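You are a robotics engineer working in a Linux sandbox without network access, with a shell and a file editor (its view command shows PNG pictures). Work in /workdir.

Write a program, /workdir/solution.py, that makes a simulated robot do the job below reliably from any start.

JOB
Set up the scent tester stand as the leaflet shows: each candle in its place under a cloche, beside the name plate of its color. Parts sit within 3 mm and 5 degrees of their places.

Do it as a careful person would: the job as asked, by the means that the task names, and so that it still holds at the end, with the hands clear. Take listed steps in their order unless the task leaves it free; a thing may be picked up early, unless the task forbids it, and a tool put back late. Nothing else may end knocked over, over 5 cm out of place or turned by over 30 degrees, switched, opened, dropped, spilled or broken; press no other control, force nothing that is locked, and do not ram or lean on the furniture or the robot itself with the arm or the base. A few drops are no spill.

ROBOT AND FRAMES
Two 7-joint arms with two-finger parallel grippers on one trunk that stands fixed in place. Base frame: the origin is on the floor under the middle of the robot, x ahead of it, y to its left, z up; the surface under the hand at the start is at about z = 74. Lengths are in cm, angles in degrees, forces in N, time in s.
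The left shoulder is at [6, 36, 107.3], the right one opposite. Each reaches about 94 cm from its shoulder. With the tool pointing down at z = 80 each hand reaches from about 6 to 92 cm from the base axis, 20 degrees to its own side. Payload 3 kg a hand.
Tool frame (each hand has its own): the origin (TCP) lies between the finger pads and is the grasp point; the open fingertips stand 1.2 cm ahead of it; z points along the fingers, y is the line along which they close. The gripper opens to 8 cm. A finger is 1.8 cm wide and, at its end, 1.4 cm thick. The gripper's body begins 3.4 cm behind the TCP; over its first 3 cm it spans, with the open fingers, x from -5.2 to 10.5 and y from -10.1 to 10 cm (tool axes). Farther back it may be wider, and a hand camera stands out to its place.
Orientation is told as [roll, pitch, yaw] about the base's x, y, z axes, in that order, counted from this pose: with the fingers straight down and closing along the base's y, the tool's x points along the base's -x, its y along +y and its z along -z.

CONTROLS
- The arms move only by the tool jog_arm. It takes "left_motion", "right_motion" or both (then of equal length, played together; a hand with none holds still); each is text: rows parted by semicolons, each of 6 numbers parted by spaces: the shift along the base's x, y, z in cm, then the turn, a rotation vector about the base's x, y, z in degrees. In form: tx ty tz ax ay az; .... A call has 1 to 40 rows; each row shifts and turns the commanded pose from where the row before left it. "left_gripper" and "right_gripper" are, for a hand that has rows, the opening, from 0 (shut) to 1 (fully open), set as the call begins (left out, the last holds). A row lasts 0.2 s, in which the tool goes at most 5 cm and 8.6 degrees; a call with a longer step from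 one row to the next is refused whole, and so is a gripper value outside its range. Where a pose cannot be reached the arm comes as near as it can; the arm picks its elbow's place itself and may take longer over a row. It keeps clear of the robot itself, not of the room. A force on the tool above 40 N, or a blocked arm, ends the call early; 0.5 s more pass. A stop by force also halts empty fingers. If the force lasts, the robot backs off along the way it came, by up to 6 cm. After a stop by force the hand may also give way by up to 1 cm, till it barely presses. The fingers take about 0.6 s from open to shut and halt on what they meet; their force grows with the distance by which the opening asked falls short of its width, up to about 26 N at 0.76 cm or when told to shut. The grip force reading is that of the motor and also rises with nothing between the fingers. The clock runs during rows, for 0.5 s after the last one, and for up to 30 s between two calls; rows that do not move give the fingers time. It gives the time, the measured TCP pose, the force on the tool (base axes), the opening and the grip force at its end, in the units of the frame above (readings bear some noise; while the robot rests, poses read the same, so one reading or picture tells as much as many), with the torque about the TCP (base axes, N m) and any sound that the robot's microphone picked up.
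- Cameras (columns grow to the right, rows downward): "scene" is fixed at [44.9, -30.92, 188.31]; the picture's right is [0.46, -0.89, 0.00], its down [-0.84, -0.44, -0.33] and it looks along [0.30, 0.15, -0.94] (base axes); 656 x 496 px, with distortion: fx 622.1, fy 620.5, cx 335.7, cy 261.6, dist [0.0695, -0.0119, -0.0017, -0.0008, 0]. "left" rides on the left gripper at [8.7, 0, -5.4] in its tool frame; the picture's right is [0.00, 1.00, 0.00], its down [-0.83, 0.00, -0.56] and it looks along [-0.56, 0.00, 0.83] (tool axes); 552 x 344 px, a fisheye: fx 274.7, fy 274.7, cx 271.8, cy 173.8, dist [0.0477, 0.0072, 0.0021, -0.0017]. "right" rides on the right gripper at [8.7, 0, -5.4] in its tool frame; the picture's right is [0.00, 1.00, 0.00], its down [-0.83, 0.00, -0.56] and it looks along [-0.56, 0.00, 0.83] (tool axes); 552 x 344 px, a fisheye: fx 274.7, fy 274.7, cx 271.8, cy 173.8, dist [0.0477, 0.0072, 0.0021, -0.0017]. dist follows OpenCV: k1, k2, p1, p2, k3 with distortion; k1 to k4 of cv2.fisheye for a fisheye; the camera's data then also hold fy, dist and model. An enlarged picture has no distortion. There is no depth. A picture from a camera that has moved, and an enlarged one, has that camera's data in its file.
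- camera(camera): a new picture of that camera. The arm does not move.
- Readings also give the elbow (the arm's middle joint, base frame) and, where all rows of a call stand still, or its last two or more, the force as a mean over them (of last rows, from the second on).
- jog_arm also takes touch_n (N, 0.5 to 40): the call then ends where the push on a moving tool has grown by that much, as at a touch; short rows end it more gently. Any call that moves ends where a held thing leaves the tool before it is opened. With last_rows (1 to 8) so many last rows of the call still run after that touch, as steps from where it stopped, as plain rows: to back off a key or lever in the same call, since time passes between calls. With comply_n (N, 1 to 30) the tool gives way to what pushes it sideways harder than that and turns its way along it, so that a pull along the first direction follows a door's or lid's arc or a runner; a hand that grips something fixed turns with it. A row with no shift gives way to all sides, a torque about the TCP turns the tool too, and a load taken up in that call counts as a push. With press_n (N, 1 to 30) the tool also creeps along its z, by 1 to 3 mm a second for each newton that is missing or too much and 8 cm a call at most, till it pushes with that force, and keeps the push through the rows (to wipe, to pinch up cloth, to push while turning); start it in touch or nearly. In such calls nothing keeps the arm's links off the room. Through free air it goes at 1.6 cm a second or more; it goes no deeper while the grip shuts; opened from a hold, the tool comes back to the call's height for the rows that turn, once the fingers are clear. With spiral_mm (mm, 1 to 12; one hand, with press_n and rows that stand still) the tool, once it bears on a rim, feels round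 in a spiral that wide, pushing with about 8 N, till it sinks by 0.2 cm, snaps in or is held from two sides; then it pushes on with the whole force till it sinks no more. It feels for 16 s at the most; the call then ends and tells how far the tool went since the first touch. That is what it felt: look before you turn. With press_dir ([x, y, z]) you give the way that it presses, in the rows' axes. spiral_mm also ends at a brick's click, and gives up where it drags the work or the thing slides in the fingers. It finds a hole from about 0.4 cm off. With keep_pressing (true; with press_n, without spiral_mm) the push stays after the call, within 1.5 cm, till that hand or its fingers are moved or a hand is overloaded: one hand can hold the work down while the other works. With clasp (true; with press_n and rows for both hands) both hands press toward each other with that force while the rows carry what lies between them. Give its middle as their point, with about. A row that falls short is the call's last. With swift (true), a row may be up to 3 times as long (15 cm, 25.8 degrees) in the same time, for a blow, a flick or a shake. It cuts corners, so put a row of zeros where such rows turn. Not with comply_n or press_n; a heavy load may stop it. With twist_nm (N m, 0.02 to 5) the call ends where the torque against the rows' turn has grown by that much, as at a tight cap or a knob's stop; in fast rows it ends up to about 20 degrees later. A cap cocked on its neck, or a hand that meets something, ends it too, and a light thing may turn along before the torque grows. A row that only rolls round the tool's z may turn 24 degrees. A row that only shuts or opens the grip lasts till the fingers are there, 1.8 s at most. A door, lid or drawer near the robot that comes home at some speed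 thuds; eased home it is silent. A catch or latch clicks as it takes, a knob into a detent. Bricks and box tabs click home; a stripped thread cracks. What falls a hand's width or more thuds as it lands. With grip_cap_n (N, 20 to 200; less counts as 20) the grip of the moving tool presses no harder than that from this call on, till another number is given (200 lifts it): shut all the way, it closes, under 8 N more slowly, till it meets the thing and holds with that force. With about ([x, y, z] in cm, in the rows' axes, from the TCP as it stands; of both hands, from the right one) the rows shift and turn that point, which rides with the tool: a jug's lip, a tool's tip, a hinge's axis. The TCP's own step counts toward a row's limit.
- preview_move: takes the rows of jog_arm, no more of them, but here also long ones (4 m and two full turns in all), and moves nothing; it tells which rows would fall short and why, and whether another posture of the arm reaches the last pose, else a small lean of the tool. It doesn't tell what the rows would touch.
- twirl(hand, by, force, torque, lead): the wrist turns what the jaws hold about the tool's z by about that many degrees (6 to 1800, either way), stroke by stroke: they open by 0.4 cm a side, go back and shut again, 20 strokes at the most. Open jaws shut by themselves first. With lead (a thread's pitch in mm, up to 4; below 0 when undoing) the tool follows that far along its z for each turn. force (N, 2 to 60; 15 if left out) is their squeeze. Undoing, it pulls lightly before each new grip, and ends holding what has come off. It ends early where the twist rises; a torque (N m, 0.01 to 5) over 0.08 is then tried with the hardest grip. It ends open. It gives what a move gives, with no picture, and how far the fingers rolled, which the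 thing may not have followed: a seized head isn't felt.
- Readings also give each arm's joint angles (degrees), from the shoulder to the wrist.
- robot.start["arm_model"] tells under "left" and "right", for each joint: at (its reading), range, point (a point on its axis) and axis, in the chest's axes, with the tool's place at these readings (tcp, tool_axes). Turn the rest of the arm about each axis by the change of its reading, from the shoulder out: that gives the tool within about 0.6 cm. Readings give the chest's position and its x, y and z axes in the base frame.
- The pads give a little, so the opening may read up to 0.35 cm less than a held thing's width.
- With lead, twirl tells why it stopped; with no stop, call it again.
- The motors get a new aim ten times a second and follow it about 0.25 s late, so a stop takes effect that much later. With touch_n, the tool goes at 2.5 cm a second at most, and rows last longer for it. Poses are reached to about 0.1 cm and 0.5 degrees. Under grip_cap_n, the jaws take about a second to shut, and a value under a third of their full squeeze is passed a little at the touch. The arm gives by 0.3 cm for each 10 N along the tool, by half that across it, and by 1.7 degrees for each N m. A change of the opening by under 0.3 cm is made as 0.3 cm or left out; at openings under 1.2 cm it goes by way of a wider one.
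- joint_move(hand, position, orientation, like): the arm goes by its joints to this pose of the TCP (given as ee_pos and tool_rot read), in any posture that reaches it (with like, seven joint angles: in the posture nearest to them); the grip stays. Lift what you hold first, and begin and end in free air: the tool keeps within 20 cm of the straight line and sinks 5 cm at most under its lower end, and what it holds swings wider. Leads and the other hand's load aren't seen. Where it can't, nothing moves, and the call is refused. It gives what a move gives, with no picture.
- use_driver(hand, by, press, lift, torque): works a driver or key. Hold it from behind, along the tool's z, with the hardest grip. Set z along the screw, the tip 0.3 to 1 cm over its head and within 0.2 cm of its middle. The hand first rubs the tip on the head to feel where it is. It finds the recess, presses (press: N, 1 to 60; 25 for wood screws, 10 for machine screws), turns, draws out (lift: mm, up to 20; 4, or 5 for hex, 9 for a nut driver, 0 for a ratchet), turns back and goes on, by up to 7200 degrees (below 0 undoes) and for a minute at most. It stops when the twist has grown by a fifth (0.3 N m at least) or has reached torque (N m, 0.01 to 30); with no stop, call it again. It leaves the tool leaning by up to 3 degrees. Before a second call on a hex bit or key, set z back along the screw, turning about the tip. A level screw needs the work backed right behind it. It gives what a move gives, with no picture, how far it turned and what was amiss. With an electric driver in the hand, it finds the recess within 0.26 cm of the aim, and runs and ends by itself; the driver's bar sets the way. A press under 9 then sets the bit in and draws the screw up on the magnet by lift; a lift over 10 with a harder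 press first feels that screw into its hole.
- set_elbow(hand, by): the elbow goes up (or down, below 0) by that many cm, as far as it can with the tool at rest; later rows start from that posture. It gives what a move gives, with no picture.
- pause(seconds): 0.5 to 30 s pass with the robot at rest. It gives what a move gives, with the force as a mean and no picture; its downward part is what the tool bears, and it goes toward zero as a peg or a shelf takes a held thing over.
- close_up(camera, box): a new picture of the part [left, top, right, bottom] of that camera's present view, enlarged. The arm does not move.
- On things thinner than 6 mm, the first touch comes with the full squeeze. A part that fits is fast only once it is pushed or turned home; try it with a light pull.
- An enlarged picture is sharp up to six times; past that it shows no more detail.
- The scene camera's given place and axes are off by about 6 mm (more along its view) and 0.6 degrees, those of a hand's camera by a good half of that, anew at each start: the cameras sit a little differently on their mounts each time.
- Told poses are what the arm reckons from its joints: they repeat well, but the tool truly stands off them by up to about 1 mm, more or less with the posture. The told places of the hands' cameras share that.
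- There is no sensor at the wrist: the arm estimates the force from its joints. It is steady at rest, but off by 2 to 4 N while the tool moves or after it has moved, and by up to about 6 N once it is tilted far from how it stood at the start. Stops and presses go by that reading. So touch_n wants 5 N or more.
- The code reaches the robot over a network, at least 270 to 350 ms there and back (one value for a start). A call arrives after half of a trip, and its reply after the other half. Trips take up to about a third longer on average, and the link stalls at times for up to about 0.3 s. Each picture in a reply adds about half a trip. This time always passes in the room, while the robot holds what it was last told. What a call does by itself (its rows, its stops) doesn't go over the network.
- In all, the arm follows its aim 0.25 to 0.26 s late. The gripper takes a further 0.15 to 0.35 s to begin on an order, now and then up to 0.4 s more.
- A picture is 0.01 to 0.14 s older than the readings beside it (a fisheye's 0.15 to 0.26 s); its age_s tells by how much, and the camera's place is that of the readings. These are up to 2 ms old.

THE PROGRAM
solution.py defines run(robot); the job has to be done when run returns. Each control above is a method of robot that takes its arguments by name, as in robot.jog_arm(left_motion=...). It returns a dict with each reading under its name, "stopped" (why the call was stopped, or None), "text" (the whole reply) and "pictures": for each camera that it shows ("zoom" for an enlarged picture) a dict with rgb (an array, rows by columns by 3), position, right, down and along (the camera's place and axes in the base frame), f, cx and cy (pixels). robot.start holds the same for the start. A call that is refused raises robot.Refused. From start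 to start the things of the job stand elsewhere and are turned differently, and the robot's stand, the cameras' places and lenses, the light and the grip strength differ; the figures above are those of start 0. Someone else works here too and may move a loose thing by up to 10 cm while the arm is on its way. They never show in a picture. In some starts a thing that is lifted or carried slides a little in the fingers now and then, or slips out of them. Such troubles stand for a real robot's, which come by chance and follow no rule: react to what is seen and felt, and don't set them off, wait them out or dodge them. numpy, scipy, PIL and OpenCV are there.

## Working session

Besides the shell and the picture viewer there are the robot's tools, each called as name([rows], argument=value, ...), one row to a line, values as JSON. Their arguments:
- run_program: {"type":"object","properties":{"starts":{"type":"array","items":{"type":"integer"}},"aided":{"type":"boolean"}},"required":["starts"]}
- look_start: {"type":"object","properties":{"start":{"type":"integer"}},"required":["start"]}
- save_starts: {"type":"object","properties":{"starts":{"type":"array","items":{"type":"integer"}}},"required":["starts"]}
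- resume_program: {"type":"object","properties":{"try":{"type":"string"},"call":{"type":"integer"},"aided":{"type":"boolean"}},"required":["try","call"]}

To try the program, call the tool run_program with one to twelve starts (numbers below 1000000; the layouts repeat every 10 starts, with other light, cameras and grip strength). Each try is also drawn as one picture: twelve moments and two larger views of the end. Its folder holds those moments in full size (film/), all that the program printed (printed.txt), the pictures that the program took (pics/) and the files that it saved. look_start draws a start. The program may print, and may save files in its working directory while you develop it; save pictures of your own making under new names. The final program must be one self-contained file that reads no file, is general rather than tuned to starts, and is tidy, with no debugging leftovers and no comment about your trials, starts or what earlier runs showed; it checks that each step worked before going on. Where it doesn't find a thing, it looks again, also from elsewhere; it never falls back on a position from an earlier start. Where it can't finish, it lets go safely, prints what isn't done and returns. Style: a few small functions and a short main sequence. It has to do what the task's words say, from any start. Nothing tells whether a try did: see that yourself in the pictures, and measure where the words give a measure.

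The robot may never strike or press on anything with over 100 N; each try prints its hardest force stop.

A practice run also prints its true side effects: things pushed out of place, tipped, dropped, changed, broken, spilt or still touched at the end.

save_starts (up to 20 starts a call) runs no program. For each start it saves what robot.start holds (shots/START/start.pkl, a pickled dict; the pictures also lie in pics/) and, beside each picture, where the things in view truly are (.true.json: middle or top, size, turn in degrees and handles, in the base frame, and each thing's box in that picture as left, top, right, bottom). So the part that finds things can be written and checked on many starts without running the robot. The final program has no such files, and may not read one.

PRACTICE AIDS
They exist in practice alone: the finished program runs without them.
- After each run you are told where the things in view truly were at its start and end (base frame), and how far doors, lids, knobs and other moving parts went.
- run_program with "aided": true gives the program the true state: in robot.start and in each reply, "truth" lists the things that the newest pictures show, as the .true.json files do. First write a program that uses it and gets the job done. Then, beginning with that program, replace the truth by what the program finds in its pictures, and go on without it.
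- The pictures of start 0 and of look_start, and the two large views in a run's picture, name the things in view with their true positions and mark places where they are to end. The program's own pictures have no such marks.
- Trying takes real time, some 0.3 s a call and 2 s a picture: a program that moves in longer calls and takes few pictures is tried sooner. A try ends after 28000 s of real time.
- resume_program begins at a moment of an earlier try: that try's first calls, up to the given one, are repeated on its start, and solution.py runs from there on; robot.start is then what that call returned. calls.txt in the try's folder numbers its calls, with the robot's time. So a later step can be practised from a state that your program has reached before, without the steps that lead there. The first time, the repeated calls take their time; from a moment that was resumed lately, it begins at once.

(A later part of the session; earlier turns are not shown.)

run_program(starts=[270,271,272,273,274,275,276,277,278,279,280,281], aided=true)

```text
start 270: the program ran to its end; ended at 3126 s after 935 calls; force stops 0; side effects: none; picture: runs/048_start270/film.png
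truly, at the start (base frame, cm): walnut stand base middle [71.8, -13.9, 74.8], turned -93.0 degrees; stepped side middle [75.4, -49.3, 83.5], turned -90.0 degrees; stepped side middle [75.4, -55.7, 83.5], turned -90.0 degrees; tester tier middle [78.2, 20.3, 74.6], turned -4.0 degrees; tester tier middle [82.9, 33.9, 74.6], turned 175.0 degrees; header board middle [90.9, -14.0, 76.9], turned -90.0 degrees; purple tester candle middle [75.0, 8.9, 75.2], turned -95.0 degrees; glass cloche middle [62.0, -33.4, 77.2], turned -96.0 degrees; purple name plate middle [79.3, 5.5, 76.6], turned -90.0 degrees; green tester candle middle [61.3, 12.1, 75.2], turned -40.0 degrees; glass cloche middle [58.4, -42.0, 77.2], turned -83.0 degrees; green name plate middle [84.5, 5.5, 76.6], turned -90.0 degrees; yellow tester candle middle [66.7, 4.9, 75.2], turned 14.0 degrees; glass cloche middle [80.8, -37.5, 77.2], turned -81.0 degrees; yellow name plate middle [79.3, 12.1, 76.6], turned -90.0 degrees; pink tester candle middle [60.7, 4.4, 75.2], turned 89.0 degrees
truly, at the end (base frame, cm): walnut stand base middle [66.8, -14.0, 74.8], turned -91.0 degrees; stepped side middle [69.3, -2.1, 83.5], turned -91.0 degrees; stepped side middle [68.9, -26.1, 83.5], turned -91.0 degrees; tester tier middle [64.1, -14.0, 79.1], turned -91.0 degrees; tester tier middle [70.8, -14.1, 83.9], turned 89.0 degrees; header board middle [75.5, -14.2, 91.7], turned -91.0 degrees; purple tester candle middle [75.0, 8.9, 75.2], turned -95.0 degrees; glass cloche middle [62.0, -33.4, 77.2], turned -96.0 degrees; purple name plate middle [61.8, 39.1, 74.1], turned -169.0 degrees; green tester candle middle [61.3, 12.1, 75.2], turned -40.0 degrees; glass cloche middle [58.4, -42.0, 77.2], turned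 -83.0 degrees; green name plate middle [64.0, -16.8, 80.9], turned -92.0 degrees; yellow tester candle middle [66.7, 4.9, 75.2], turned 14.0 degrees; glass cloche middle [80.8, -37.5, 77.2], turned -81.0 degrees; yellow name plate middle [67.7, 22.1, 74.1], turned -179.0 degrees; pink tester candle middle [60.7, 4.4, 75.2], turned 89.0 degrees
SKIP the purple plate could not be moved
SKIP the yellow plate could not be moved

start 271: the program ran to its end; ended at 2420 s after 638 calls; force stops 0; side effects: bar card on the floor; picture: runs/048_start271/film.png
truly, at the start (base frame, cm): walnut stand base middle [75.7, -10.0, 74.8], turned -89.0 degrees; stepped side middle [75.4, -44.3, 83.5], turned -90.0 degrees; stepped side middle [75.4, -50.7, 83.5], turned -90.0 degrees; tester tier middle [72.4, 25.2, 74.6], turned 2.0 degrees; tester tier middle [81.9, 43.3, 74.6], turned 32.0 degrees; header board middle [90.9, -9.0, 76.9], turned -90.0 degrees; purple tester candle middle [74.9, 17.1, 75.2], turned -79.0 degrees; glass cloche middle [59.2, -27.6, 77.2], turned 176.0 degrees; purple name plate middle [79.3, 10.5, 76.6], turned -90.0 degrees; green tester candle middle [69.0, 17.4, 75.2], turned -178.0 degrees; glass cloche middle [62.8, -35.5, 77.2], turned -49.0 degrees; green name plate middle [84.5, 10.5, 76.6], turned -90.0 degrees; yellow tester candle middle [71.1, 8.6, 75.2], turned -44.0 degrees; glass cloche middle [85.9, -30.6, 77.2], turned -108.0 degrees; yellow name plate middle [79.3, 17.1, 76.6], turned -90.0 degrees; pink tester candle middle [60.1, 7.6, 75.2], turned 98.0 degrees
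truly, at the end (base frame, cm): walnut stand base middle [66.3, -10.0, 74.8], turned -88.0 degrees; stepped side middle [68.1, 2.1, 83.5], turned -88.0 degrees; stepped side middle [68.8, -21.9, 83.5], turned -88.0 degrees; tester tier middle [63.4, -10.1, 79.1], turned -88.0 degrees; tester tier middle [70.1, -9.8, 83.9], turned -88.0 degrees; header board middle [74.9, -9.7, 91.7], turned -88.0 degrees; purple tester candle middle [74.9, 17.1, 75.2], turned -79.0 degrees; glass cloche middle [59.2, -27.6, 77.2], turned 176.0 degrees; green tester candle middle [68.9, 17.4, 75.2], turned -178.0 degrees; glass cloche middle [62.8, -35.5, 77.2], turned -49.0 degrees; green name plate middle [63.5, -13.0, 80.9], turned -88.0 degrees; yellow tester candle middle [71.1, 8.6, 75.2], turned -44.0 degrees; glass cloche middle [85.9, -30.6, 77.2], turned -108.0 degrees; yellow name plate middle [72.2, 17.0, 75.7], turned -90.0 degrees; pink tester candle middle [60.1, 7.6, 75.2], turned 98.0 degrees; glass cloche middle [71.3, -38.7, 77.2], turned -84.0 degrees
SKIP the purple plate could not be moved
SKIP the pink plate could not be moved
SKIP the yellow plate could not be moved

start 272: the program ran to its end; ended at 1754 s after 537 calls; force stops 0; side effects: none; picture: runs/048_start272/film.png
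truly, at the start (base frame, cm): walnut stand base middle [75.5, -9.4, 74.8], turned -85.0 degrees; stepped side middle [75.4, -44.3, 83.5], turned -90.0 degrees; stepped side middle [75.4, -50.7, 83.5], turned -90.0 degrees; tester tier middle [76.5, 25.4, 74.6], turned 3.0 degrees; tester tier middle [75.3, 40.9, 74.6], turned 29.0 degrees; header board middle [90.9, -9.0, 76.9], turned -90.0 degrees; purple tester candle middle [73.4, 15.4, 75.2], turned -103.0 degrees; glass cloche middle [59.0, -25.2, 77.2], turned 2.0 degrees; purple name plate middle [79.3, 10.5, 76.6], turned -90.0 degrees; green tester candle middle [62.7, 14.9, 75.2], turned -103.0 degrees; glass cloche middle [61.7, -37.4, 77.2], turned 156.0 degrees; green name plate middle [84.5, 10.5, 76.6], turned -90.0 degrees; yellow tester candle middle [72.1, 9.4, 75.2], turned 7.0 degrees; glass cloche middle [86.5, -28.9, 77.2], turned -87.0 degrees; yellow name plate middle [79.3, 17.1, 76.6], turned -90.0 degrees; pink tester candle middle [56.5, 7.8, 75.2], turned 91.0 degrees
truly, at the end (base frame, cm): walnut stand base middle [66.8, -9.3, 74.8], turned -90.0 degrees; stepped side middle [69.0, 2.6, 83.5], turned -90.0 degrees; stepped side middle [68.9, -21.4, 83.5], turned -90.0 degrees; tester tier middle [64.0, -9.4, 79.1], turned -90.0 degrees; tester tier middle [70.6, -9.3, 83.9], turned -90.0 degrees; header board middle [75.5, -9.4, 91.7], turned -90.0 degrees; purple tester candle middle [73.4, 15.4, 75.2], turned -103.0 degrees; glass cloche middle [70.9, -33.4, 77.2], turned -13.0 degrees; purple name plate middle [64.0, -6.7, 81.2], turned -90.0 degrees; green tester candle middle [62.7, 14.9, 75.2], turned -103.0 degrees; glass cloche middle [61.7, -37.4, 77.2], turned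 156.0 degrees; green name plate middle [72.3, -0.7, 75.7], turned -11.0 degrees; yellow tester candle middle [72.1, 9.3, 75.2], turned 7.0 degrees; glass cloche middle [86.5, -28.9, 77.2], turned -87.0 degrees; yellow name plate middle [77.3, 11.7, 75.2], turned 180.0 degrees; pink tester candle middle [56.5, 7.8, 75.2], turned 91.0 degrees
SKIP the green plate is not to be seen in a state in which it can be taken
SKIP the yellow plate could not be moved

start 273: the program ran to its end; ended at 2470 s after 711 calls; force stops 0; side effects: none; picture: runs/048_start273/film.png
truly, at the start (base frame, cm): walnut stand base middle [72.8, -15.5, 74.8], turned -90.0 degrees; stepped side middle [75.4, -49.3, 83.5], turned -90.0 degrees; stepped side middle [75.4, -55.7, 83.5], turned -90.0 degrees; tester tier middle [77.4, 21.6, 74.6], turned 1.0 degrees; tester tier middle [78.0, 37.5, 74.6], turned 9.0 degrees; header board middle [90.9, -14.0, 76.9], turned -90.0 degrees; purple tester candle middle [74.3, 11.8, 75.2], turned -135.0 degrees; glass cloche middle [66.1, -34.3, 77.2], turned 90.0 degrees; purple name plate middle [79.3, 5.5, 76.6], turned -90.0 degrees; green tester candle middle [60.8, 9.0, 75.2], turned -2.0 degrees; glass cloche middle [61.5, -45.0, 77.2], turned 96.0 degrees; green name plate middle [84.5, 5.5, 76.6], turned -90.0 degrees; yellow tester candle middle [71.2, 2.6, 75.2], turned -112.0 degrees; glass cloche middle [83.1, -35.6, 77.2], turned -99.0 degrees; yellow name plate middle [79.3, 12.1, 76.6], turned -90.0 degrees; pink tester candle middle [60.4, 2.3, 75.2], turned 175.0 degrees
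truly, at the end (base frame, cm): walnut stand base middle [66.7, -15.4, 74.8], turned -89.0 degrees; stepped side middle [68.8, -3.4, 83.5], turned -89.0 degrees; stepped side middle [69.0, -27.3, 83.5], turned -89.0 degrees; tester tier middle [63.9, -15.4, 79.1], turned -89.0 degrees; tester tier middle [70.6, -15.3, 83.9], turned -90.0 degrees; header board middle [75.4, -15.2, 91.7], turned -89.0 degrees; purple tester candle middle [74.3, 11.8, 75.2], turned -135.0 degrees; glass cloche middle [66.1, -34.3, 77.2], turned 90.0 degrees; purple name plate middle [63.0, 1.8, 75.7], turned -92.0 degrees; green tester candle middle [60.7, 9.3, 75.2], turned 2.0 degrees; glass cloche middle [61.5, -45.0, 77.2], turned 96.0 degrees; green name plate middle [63.9, -18.3, 80.9], turned -89.0 degrees; yellow tester candle middle [71.2, 2.6, 75.2], turned -112.0 degrees; glass cloche middle [83.1, -35.6, 77.2], turned -99.0 degrees; yellow name plate middle [74.5, 6.3, 74.1], turned 12.0 degrees; pink tester candle middle [60.4, 2.3, 75.2], turned 174.0 degrees
SKIP the purple plate could not be moved
SKIP the yellow plate could not be moved

start 274: the program ran to its end; ended at 2571 s after 761 calls; force stops 0; side effects: none; picture: runs/048_start274/film.png
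truly, at the start (base frame, cm): walnut stand base middle [74.7, -14.0, 74.8], turned -90.0 degrees; stepped side middle [75.4, -49.3, 83.5], turned -90.0 degrees; stepped side middle [75.4, -55.7, 83.5], turned -90.0 degrees; tester tier middle [76.3, 22.3, 74.6], turned 4.0 degrees; tester tier middle [70.9, 32.8, 74.6], turned -3.0 degrees; header board middle [90.9, -14.0, 76.9], turned -90.0 degrees; purple tester candle middle [71.9, 13.0, 75.2], turned -96.0 degrees; glass cloche middle [64.1, -35.6, 77.2], turned -95.0 degrees; purple name plate middle [79.3, 5.5, 76.6], turned -90.0 degrees; green tester candle middle [62.5, 12.2, 75.2], turned -55.0 degrees; glass cloche middle [62.5, -43.3, 77.2], turned -19.0 degrees; green name plate middle [84.5, 5.5, 76.6], turned -90.0 degrees; yellow tester candle middle [69.4, 4.5, 75.2], turned -74.0 degrees; glass cloche middle [74.3, -33.3, 77.2], turned -88.0 degrees; yellow name plate middle [79.3, 12.1, 76.6], turned -90.0 degrees; pink tester candle middle [60.9, 4.5, 75.2], turned -161.0 degrees
truly, at the end (base frame, cm): walnut stand base middle [67.0, -14.0, 74.8], turned -91.0 degrees; stepped side middle [69.4, -2.0, 83.5], turned -91.0 degrees; stepped side middle [69.0, -26.0, 83.5], turned -91.0 degrees; tester tier middle [64.2, -14.0, 79.1], turned -91.0 degrees; tester tier middle [70.9, -14.1, 83.9], turned -91.0 degrees; header board middle [75.7, -14.1, 91.7], turned -91.0 degrees; purple tester candle middle [71.9, 13.0, 75.2], turned -96.0 degrees; glass cloche middle [64.1, -35.6, 77.2], turned -95.0 degrees; purple name plate middle [64.3, -11.2, 80.9], turned -91.0 degrees; green tester candle middle [62.5, 12.2, 75.2], turned -55.0 degrees; glass cloche middle [62.5, -43.3, 77.2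], turned -19.0 degrees; green name plate middle [79.9, -8.5, 76.0], turned 92.0 degrees; yellow tester candle middle [69.4, 4.5, 75.2], turned -74.0 degrees; glass cloche middle [74.3, -33.3, 77.2], turned -88.0 degrees; yellow name plate middle [70.9, -11.4, 85.7], turned -91.0 degrees; pink tester candle middle [60.9, 4.5, 75.2], turned -161.0 degrees
SKIP the green plate could not be moved
SKIP the pink plate could not be moved

start 275: the program ran to its end; ended at 2503 s after 694 calls; force stops 0; side effects: none; picture: runs/048_start275/film.png
truly, at the start (base frame, cm): walnut stand base middle [74.7, -9.0, 74.8], turned -90.0 degrees; stepped side middle [75.4, -44.3, 83.5], turned -90.0 degrees; stepped side middle [75.4, -50.7, 83.5], turned -90.0 degrees; tester tier middle [76.9, 25.7, 74.6], turned 4.0 degrees; tester tier middle [73.1, 40.1, 74.6], turned -171.0 degrees; header board middle [90.9, -9.0, 76.9], turned -90.0 degrees; purple tester candle middle [72.3, 16.6, 75.2], turned -81.0 degrees; glass cloche middle [64.0, -28.8, 77.2], turned -178.0 degrees; purple name plate middle [79.3, 10.5, 76.6], turned -90.0 degrees; green tester candle middle [61.5, 17.3, 75.2], turned -78.0 degrees; glass cloche middle [61.0, -41.0, 77.2], turned 120.0 degrees; green name plate middle [84.5, 10.5, 76.6], turned -90.0 degrees; yellow tester candle middle [70.9, 8.6, 75.2], turned -88.0 degrees; glass cloche middle [73.1, -27.9, 77.2], turned 40.0 degrees; yellow name plate middle [79.3, 17.1, 76.6], turned -90.0 degrees; pink tester candle middle [62.9, 10.2, 75.2], turned -36.0 degrees
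truly, at the end (base frame, cm): walnut stand base middle [66.7, -8.9, 74.8], turned -90.0 degrees; stepped side middle [69.0, 3.1, 83.5], turned -90.0 degrees; stepped side middle [68.9, -20.9, 83.5], turned -90.0 degrees; tester tier middle [63.9, -9.0, 79.1], turned -90.0 degrees; tester tier middle [70.6, -8.9, 83.9], turned 90.0 degrees; header board middle [75.4, -9.0, 91.7], turned -90.0 degrees; purple tester candle middle [72.3, 16.6, 75.2], turned -81.0 degrees; glass cloche middle [64.0, -28.8, 77.2], turned -178.0 degrees; purple name plate middle [60.3, 53.0, 74.1], turned -86.0 degrees; green tester candle middle [61.5, 17.3, 75.2], turned -78.0 degrees; glass cloche middle [61.0, -41.0, 77.2], turned 120.0 degrees; green name plate middle [63.9, -11.8, 80.9], turned -90.0 degrees; yellow tester candle middle [70.9, 8.7, 75.2], turned -88.0 degrees; glass cloche middle [73.1, -27.9, 77.2], turned 40.0 degrees; yellow name plate middle [70.6, -6.1, 85.7], turned -90.0 degrees; pink tester candle middle [62.9, 10.2, 75.2], turned -36.0 degrees
SKIP the purple plate could not be moved
SKIP the pink plate could not be moved

start 276: the program ran to its end; ended at 1873 s after 608 calls; force stops 0; side effects: none; picture: runs/048_start276/film.png
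truly, at the start (base frame, cm): walnut stand base middle [74.7, -9.0, 74.8], turned -90.0 degrees; stepped side middle [75.4, -44.3, 83.5], turned -90.0 degrees; stepped side middle [75.4, -50.7, 83.5], turned -90.0 degrees; tester tier middle [81.1, 28.5, 74.6], turned -2.0 degrees; tester tier middle [82.2, 44.5, 74.6], turned 153.0 degrees; header board middle [90.9, -9.0, 76.9], turned -90.0 degrees; purple tester candle middle [70.7, 17.4, 75.2], turned 72.0 degrees; glass cloche middle [59.1, -23.8, 77.2], turned -102.0 degrees; purple name plate middle [79.3, 10.5, 76.6], turned -90.0 degrees; green tester candle middle [61.3, 19.2, 75.2], turned -44.0 degrees; glass cloche middle [66.9, -35.4, 77.2], turned -83.0 degrees; green name plate middle [84.5, 10.5, 76.6], turned -90.0 degrees; yellow tester candle middle [65.4, 8.9, 75.2], turned 177.0 degrees; glass cloche middle [78.2, -27.5, 77.2], turned 176.0 degrees; yellow name plate middle [79.3, 17.1, 76.6], turned -90.0 degrees; pink tester candle middle [59.4, 1.1, 75.2], turned 32.0 degrees
truly, at the end (base frame, cm): walnut stand base middle [66.8, -9.2, 74.8], turned -90.0 degrees; stepped side middle [69.1, 2.8, 83.5], turned -90.0 degrees; stepped side middle [69.0, -21.2, 83.5], turned -90.0 degrees; tester tier middle [64.0, -9.2, 79.1], turned -90.0 degrees; tester tier middle [70.7, -9.2, 83.9], turned 90.0 degrees; header board middle [75.5, -9.2, 91.7], turned -90.0 degrees; purple tester candle middle [70.7, 17.4, 75.2], turned 72.0 degrees; glass cloche middle [59.0, -31.0, 77.2], turned -117.0 degrees; purple name plate middle [64.0, -6.4, 80.9], turned 90.0 degrees; green tester candle middle [59.0, 10.0, 75.2], turned -45.0 degrees; glass cloche middle [66.9, -35.4, 77.2], turned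 -83.0 degrees; green name plate middle [75.2, 9.0, 74.1], turned -104.0 degrees; yellow tester candle middle [65.4, 8.9, 75.2], turned 177.0 degrees; glass cloche middle [78.2, -27.5, 77.2], turned 176.0 degrees; yellow name plate middle [70.7, -6.4, 85.7], turned 90.0 degrees; pink tester candle middle [58.8, 29.0, 75.2], turned 47.0 degrees
SKIP the green plate could not be moved

start 277: the program ran to its end; ended at 4206 s after 1097 calls; force stops 17, the hardest at 55 N; side effects: none; picture: runs/048_start277/film.png
truly, at the start (base frame, cm): walnut stand base middle [74.7, -19.0, 74.8], turned -90.0 degrees; stepped side middle [75.4, -54.3, 83.5], turned -90.0 degrees; stepped side middle [75.4, -60.7, 83.5], turned -90.0 degrees; tester tier middle [74.4, 15.2, 74.6], turned 0.0 degrees; tester tier middle [74.6, 32.4, 74.6], turned -146.0 degrees; header board middle [90.9, -19.0, 76.9], turned -90.0 degrees; purple tester candle middle [64.8, 8.3, 75.2], turned -91.0 degrees; glass cloche middle [60.0, -38.5, 77.2], turned 99.0 degrees; purple name plate middle [79.3, 0.5, 76.6], turned -90.0 degrees; green tester candle middle [59.3, 6.4, 75.2], turned 176.0 degrees; glass cloche middle [59.9, -48.6, 77.2], turned -177.0 degrees; green name plate middle [84.5, 0.5, 76.6], turned -90.0 degrees; yellow tester candle middle [74.5, 3.7, 75.2], turned -107.0 degrees; glass cloche middle [81.7, -38.1, 77.2], turned -95.0 degrees; yellow name plate middle [79.3, 7.1, 76.6], turned -90.0 degrees; pink tester candle middle [62.2, -0.6, 75.2], turned -39.0 degrees
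truly, at the end (base frame, cm): walnut stand base middle [63.8, -6.0, 74.8], turned -97.0 degrees; stepped side middle [67.5, 5.7, 83.5], turned -97.0 degrees; stepped side middle [64.6, -18.1, 83.5], turned -97.0 degrees; tester tier middle [61.1, -5.6, 79.1], turned -97.0 degrees; tester tier middle [67.8, -6.4, 83.9], turned 83.0 degrees; header board middle [72.5, -7.1, 91.7], turned -97.0 degrees; purple tester candle middle [66.6, 10.4, 75.2], turned -115.0 degrees; glass cloche middle [60.0, -38.5, 77.2], turned 99.0 degrees; purple name plate middle [63.3, 3.6, 79.8], turned -7.0 degrees; green tester candle middle [59.2, 11.0, 75.2], turned -179.0 degrees; glass cloche middle [59.9, -48.6, 77.2], turned -177.0 degrees; green name plate middle [60.8, -8.4, 80.9], turned -97.0 degrees; yellow tester candle middle [75.1, 8.6, 75.2], turned -113.0 degrees; glass cloche middle [81.7, -38.1, 77.2], turned -95.0 degrees; yellow name plate middle [79.3, 7.1, 76.6], turned -90.0 degrees; pink tester candle middle [62.8, 10.3, 75.2], turned -44.0 degrees
SKIP the purple plate could not be moved
SKIP the pink plate could not be moved
SKIP the yellow plate could not be moved

start 278: the program ran to its end; ended at 1903 s after 585 calls; force stops 0; side effects: none; picture: runs/048_start278/film.png
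truly, at the start (base frame, cm): walnut stand base middle [70.2, -17.6, 74.8], turned 174.0 degrees; stepped side middle [75.4, -54.3, 83.5], turned -90.0 degrees; stepped side middle [75.4, -60.7, 83.5], turned -90.0 degrees; tester tier middle [74.7, 16.3, 74.6], turned 1.0 degrees; tester tier middle [83.4, 29.9, 74.6], turned -171.0 degrees; header board middle [90.9, -19.0, 76.9], turned -90.0 degrees; purple tester candle middle [73.0, 8.3, 75.2], turned -179.0 degrees; glass cloche middle [62.3, -39.9, 77.2], turned 6.0 degrees; purple name plate middle [79.3, 0.5, 76.6], turned -90.0 degrees; green tester candle middle [65.5, 3.2, 75.2], turned -115.0 degrees; glass cloche middle [61.4, -55.8, 77.2], turned 116.0 degrees; green name plate middle [84.5, 0.5, 76.6], turned -90.0 degrees; yellow tester candle middle [72.3, -0.2, 75.2], turned -95.0 degrees; glass cloche middle [81.5, -37.2, 77.2], turned -87.0 degrees; yellow name plate middle [79.3, 7.1, 76.6], turned -90.0 degrees; pink tester candle middle [59.0, 1.0, 75.2], turned -104.0 degrees
truly, at the end (base frame, cm): walnut stand base middle [66.7, -22.1, 74.8], turned -91.0 degrees; stepped side middle [69.1, -10.1, 83.5], turned -91.0 degrees; stepped side middle [68.7, -34.1, 83.5], turned -91.0 degrees; tester tier middle [63.9, -22.1, 79.1], turned -91.0 degrees; tester tier middle [70.6, -22.2, 83.9], turned 89.0 degrees; header board middle [75.4, -22.2, 91.7], turned -91.0 degrees; purple tester candle middle [73.0, 8.3, 75.2], turned -179.0 degrees; glass cloche middle [59.0, -45.3, 77.2], turned -9.0 degrees; purple name plate middle [64.0, -19.3, 80.9], turned -91.0 degrees; green tester candle middle [65.5, 3.2, 75.2], turned -115.0 degrees; glass cloche middle [61.4, -55.8, 77.2],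 turned 116.0 degrees; green name plate middle [88.3, 0.7, 74.1], turned -84.0 degrees; yellow tester candle middle [61.9, 28.4, 75.2], turned -80.0 degrees; glass cloche middle [81.5, -37.2, 77.2], turned -87.0 degrees; yellow name plate middle [79.6, 7.6, 77.0], turned -92.0 degrees; pink tester candle middle [59.0, 1.0, 75.2], turned -104.0 degrees
Trying again: the fingers missed the base's well.
SKIP the green plate could not be moved
SKIP the pink plate could not be moved
SKIP the yellow plate could not be moved

start 279: the program ran to its end; ended at 2983 s after 984 calls; force stops 1, the hardest at 61 N; side effects: none; picture: runs/048_start279/film.png
truly, at the start (base frame, cm): walnut stand base middle [75.6, -14.5, 74.8], turned -88.0 degrees; stepped side middle [75.4, -49.3, 83.5], turned -90.0 degrees; stepped side middle [75.4, -55.7, 83.5], turned -90.0 degrees; tester tier middle [74.4, 20.2, 74.6], turned 0.0 degrees; tester tier middle [73.4, 32.5, 74.6], turned -175.0 degrees; header board middle [90.9, -14.0, 76.9], turned -90.0 degrees; purple tester candle middle [66.8, 12.5, 75.2], turned -75.0 degrees; glass cloche middle [59.5, -30.0, 77.2], turned 178.0 degrees; purple name plate middle [79.3, 5.5, 76.6], turned -90.0 degrees; green tester candle middle [60.5, 13.0, 75.2], turned -163.0 degrees; glass cloche middle [61.6, -38.9, 77.2], turned 79.0 degrees; green name plate middle [84.5, 5.5, 76.6], turned -90.0 degrees; yellow tester candle middle [65.0, 6.2, 75.2], turned -101.0 degrees; glass cloche middle [75.1, -34.7, 77.2], turned -75.0 degrees; yellow name plate middle [79.3, 12.1, 76.6], turned -90.0 degrees; pink tester candle middle [71.3, 6.0, 75.2], turned -67.0 degrees
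truly, at the end (base frame, cm): walnut stand base middle [67.8, -14.5, 74.8], turned -91.0 degrees; stepped side middle [70.0, -2.5, 83.5], turned -91.0 degrees; stepped side middle [69.8, -26.5, 83.5], turned -90.0 degrees; tester tier middle [64.8, -14.5, 79.1], turned -90.0 degrees; tester tier middle [71.6, -14.6, 83.9], turned 89.0 degrees; header board middle [76.4, -14.5, 91.7], turned -91.0 degrees; purple tester candle middle [67.0, 12.1, 75.2], turned -75.0 degrees; glass cloche middle [58.5, -55.7, 76.0], turned -172.0 degrees; purple name plate middle [64.9, -11.7, 80.9], turned -90.0 degrees; green tester candle middle [60.5, 13.0, 75.2], turned -163.0 degrees; glass cloche middle [61.6, -38.9, 77.2], turned 79.0 degrees; green name plate middle [84.8, 5.7, 77.2], turned -59.0 degrees; yellow tester candle middle [61.8, 23.6, 75.2], turned -56.0 degrees; glass cloche middle [75.1, -34.7, 77.2], turned -75.0 degrees; yellow name plate middle [58.9, -65.4, 74.1], turned 179.0 degrees; pink tester candle middle [71.3, 6.4, 75.2], turned -68.0 degrees
SKIP the green plate could not be moved
SKIP the yellow plate could not be moved

start 280: the program ran to its end; ended at 2120 s after 616 calls; force stops 0; side effects: none; picture: runs/048_start280/film.png
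truly, at the start (base frame, cm): walnut stand base middle [71.8, -13.9, 74.8], turned -93.0 degrees; stepped side middle [75.4, -49.3, 83.5], turned -90.0 degrees; stepped side middle [75.4, -55.7, 83.5], turned -90.0 degrees; tester tier middle [78.2, 20.3, 74.6], turned -4.0 degrees; tester tier middle [82.9, 33.9, 74.6], turned 175.0 degrees; header board middle [90.9, -14.0, 76.9], turned -90.0 degrees; purple tester candle middle [75.0, 8.9, 75.2], turned -95.0 degrees; glass cloche middle [62.0, -33.4, 77.2], turned -96.0 degrees; purple name plate middle [79.3, 5.5, 76.6], turned -90.0 degrees; green tester candle middle [61.3, 12.1, 75.2], turned -40.0 degrees; glass cloche middle [58.4, -42.0, 77.2], turned -83.0 degrees; green name plate middle [84.5, 5.5, 76.6], turned -90.0 degrees; yellow tester candle middle [66.7, 4.9, 75.2], turned 14.0 degrees; glass cloche middle [80.8, -37.5, 77.2], turned -81.0 degrees; yellow name plate middle [79.3, 12.1, 76.6], turned -90.0 degrees; pink tester candle middle [60.7, 4.4, 75.2], turned 89.0 degrees
truly, at the end (base frame, cm): walnut stand base middle [66.7, -14.2, 74.8], turned -90.0 degrees; stepped side middle [68.9, -2.2, 83.5], turned -90.0 degrees; stepped side middle [68.9, -26.2, 83.5], turned -90.0 degrees; tester tier middle [63.9, -14.2, 79.1], turned -90.0 degrees; tester tier middle [70.5, -14.2, 83.9], turned 90.0 degrees; header board middle [75.4, -14.2, 91.7], turned -90.0 degrees; purple tester candle middle [75.0, 8.9, 75.2], turned -95.0 degrees; glass cloche middle [62.0, -33.4, 77.2], turned -96.0 degrees; purple name plate middle [76.5, 2.4, 75.0], turned 177.0 degrees; green tester candle middle [61.3, 12.1, 75.2], turned -40.0 degrees; glass cloche middle [58.4, -42.0, 77.2], turned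 -83.0 degrees; green name plate middle [63.9, -17.0, 80.9], turned -90.0 degrees; yellow tester candle middle [66.7, 4.9, 75.2], turned 14.0 degrees; glass cloche middle [80.8, -37.5, 77.2], turned -81.0 degrees; yellow name plate middle [70.5, -11.3, 86.0], turned 90.0 degrees; pink tester candle middle [60.7, 4.4, 75.2], turned 89.0 degrees
SKIP the purple plate could not be moved
SKIP the yellow plate could not be moved

start 281: the program ran to its end; ended at 1906 s after 603 calls; force stops 1, the hardest at 54 N; side effects: none; picture: runs/048_start281/film.png
truly, at the start (base frame, cm): walnut stand base middle [75.7, -10.0, 74.8], turned -89.0 degrees; stepped side middle [75.4, -44.3, 83.5], turned -90.0 degrees; stepped side middle [75.4, -50.7, 83.5], turned -90.0 degrees; tester tier middle [72.4, 25.2, 74.6], turned 2.0 degrees; tester tier middle [81.9, 43.3, 74.6], turned 32.0 degrees; header board middle [90.9, -9.0, 76.9], turned -90.0 degrees; purple tester candle middle [74.9, 17.2, 75.2], turned -79.0 degrees; glass cloche middle [59.2, -27.5, 77.2], turned 176.0 degrees; purple name plate middle [79.3, 10.5, 76.6], turned -90.0 degrees; green tester candle middle [69.0, 17.4, 75.2], turned -178.0 degrees; glass cloche middle [62.8, -35.5, 77.2], turned -49.0 degrees; green name plate middle [84.5, 10.5, 76.6], turned -90.0 degrees; yellow tester candle middle [71.1, 8.6, 75.2], turned -44.0 degrees; glass cloche middle [86.0, -30.6, 77.2], turned -108.0 degrees; yellow name plate middle [79.3, 17.1, 76.6], turned -90.0 degrees; pink tester candle middle [60.1, 7.6, 75.2], turned 98.0 degrees
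truly, at the end (base frame, cm): walnut stand base middle [66.3, -12.9, 74.8], turned -91.0 degrees; stepped side middle [68.6, -0.9, 83.5], turned -91.0 degrees; stepped side middle [68.2, -24.9, 83.5], turned -91.0 degrees; tester tier middle [63.4, -12.8, 79.1], turned -91.0 degrees; tester tier middle [70.1, -12.9, 83.9], turned -91.0 degrees; header board middle [74.9, -13.0, 91.7], turned -91.0 degrees; purple tester candle middle [74.9, 17.2, 75.2], turned -79.0 degrees; glass cloche middle [59.5, -36.7, 77.2], turned 170.0 degrees; purple name plate middle [79.3, 10.5, 76.6], turned -90.0 degrees; green tester candle middle [69.0, 17.4, 75.2], turned -178.0 degrees; glass cloche middle [63.9, -38.6, 77.2], turned -37.0 degrees; green name plate middle [63.4, -15.6, 80.9], turned 89.0 degrees; yellow tester candle middle [71.1, 8.6, 75.2], turned -44.0 degrees; glass cloche middle [86.0, -30.6, 77.2], turned -108.0 degrees; yellow name plate middle [79.3, 17.1, 76.6], turned -90.0 degrees; pink tester candle middle [60.1, 7.6, 75.2], turned 98.0 degrees
Trying again: the header is not in the fingers.
SKIP the purple plate could not be moved
```

```bash
cd /workdir; ls; ls runs | tail -30
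```

```text
build.py
devlog.py
dv.py
ed.py
ev.py
exp.py
exp2.py
exph.py
exph_mixed.py
fv.py
hl.sh
lg.sh
mk.sh
mo.py
mock.py
mv.py
pics
runs
shots
solution.py
src
src_031
src_033
src_035
src_036
src_038
src_044
src_047
src_048
st.py
start0
stat.py
t1.py
t10.py
t11.py
t12.py
t13.py
t14.py
t15.py
t16.py
t17.py
t18.py
t19.py
t2.py
t20.py
t21.py
t22.py
t23.py
t24.py
t25.py
t26.py
t27.py
t3.py
t4.py
t5.py
t6.py
t7.py
t8.py
t9.py
tmp
vt.py
x1.py
x2.py
x3.py
x4.py
xh.py
xr.py
041_start249
042_start249
043_start249
044_start250
044_start251
044_start252
044_start253
044_start254
044_start255
044_start256
044_start257
044_start258
044_start259
044_start260
044_start261
045_start259
046_start259
047_start257
048_start270
048_start271
048_start272
048_start273
048_start274
048_start275
048_start276
048_start277
048_start278
048_start279
048_start280
048_start281
```

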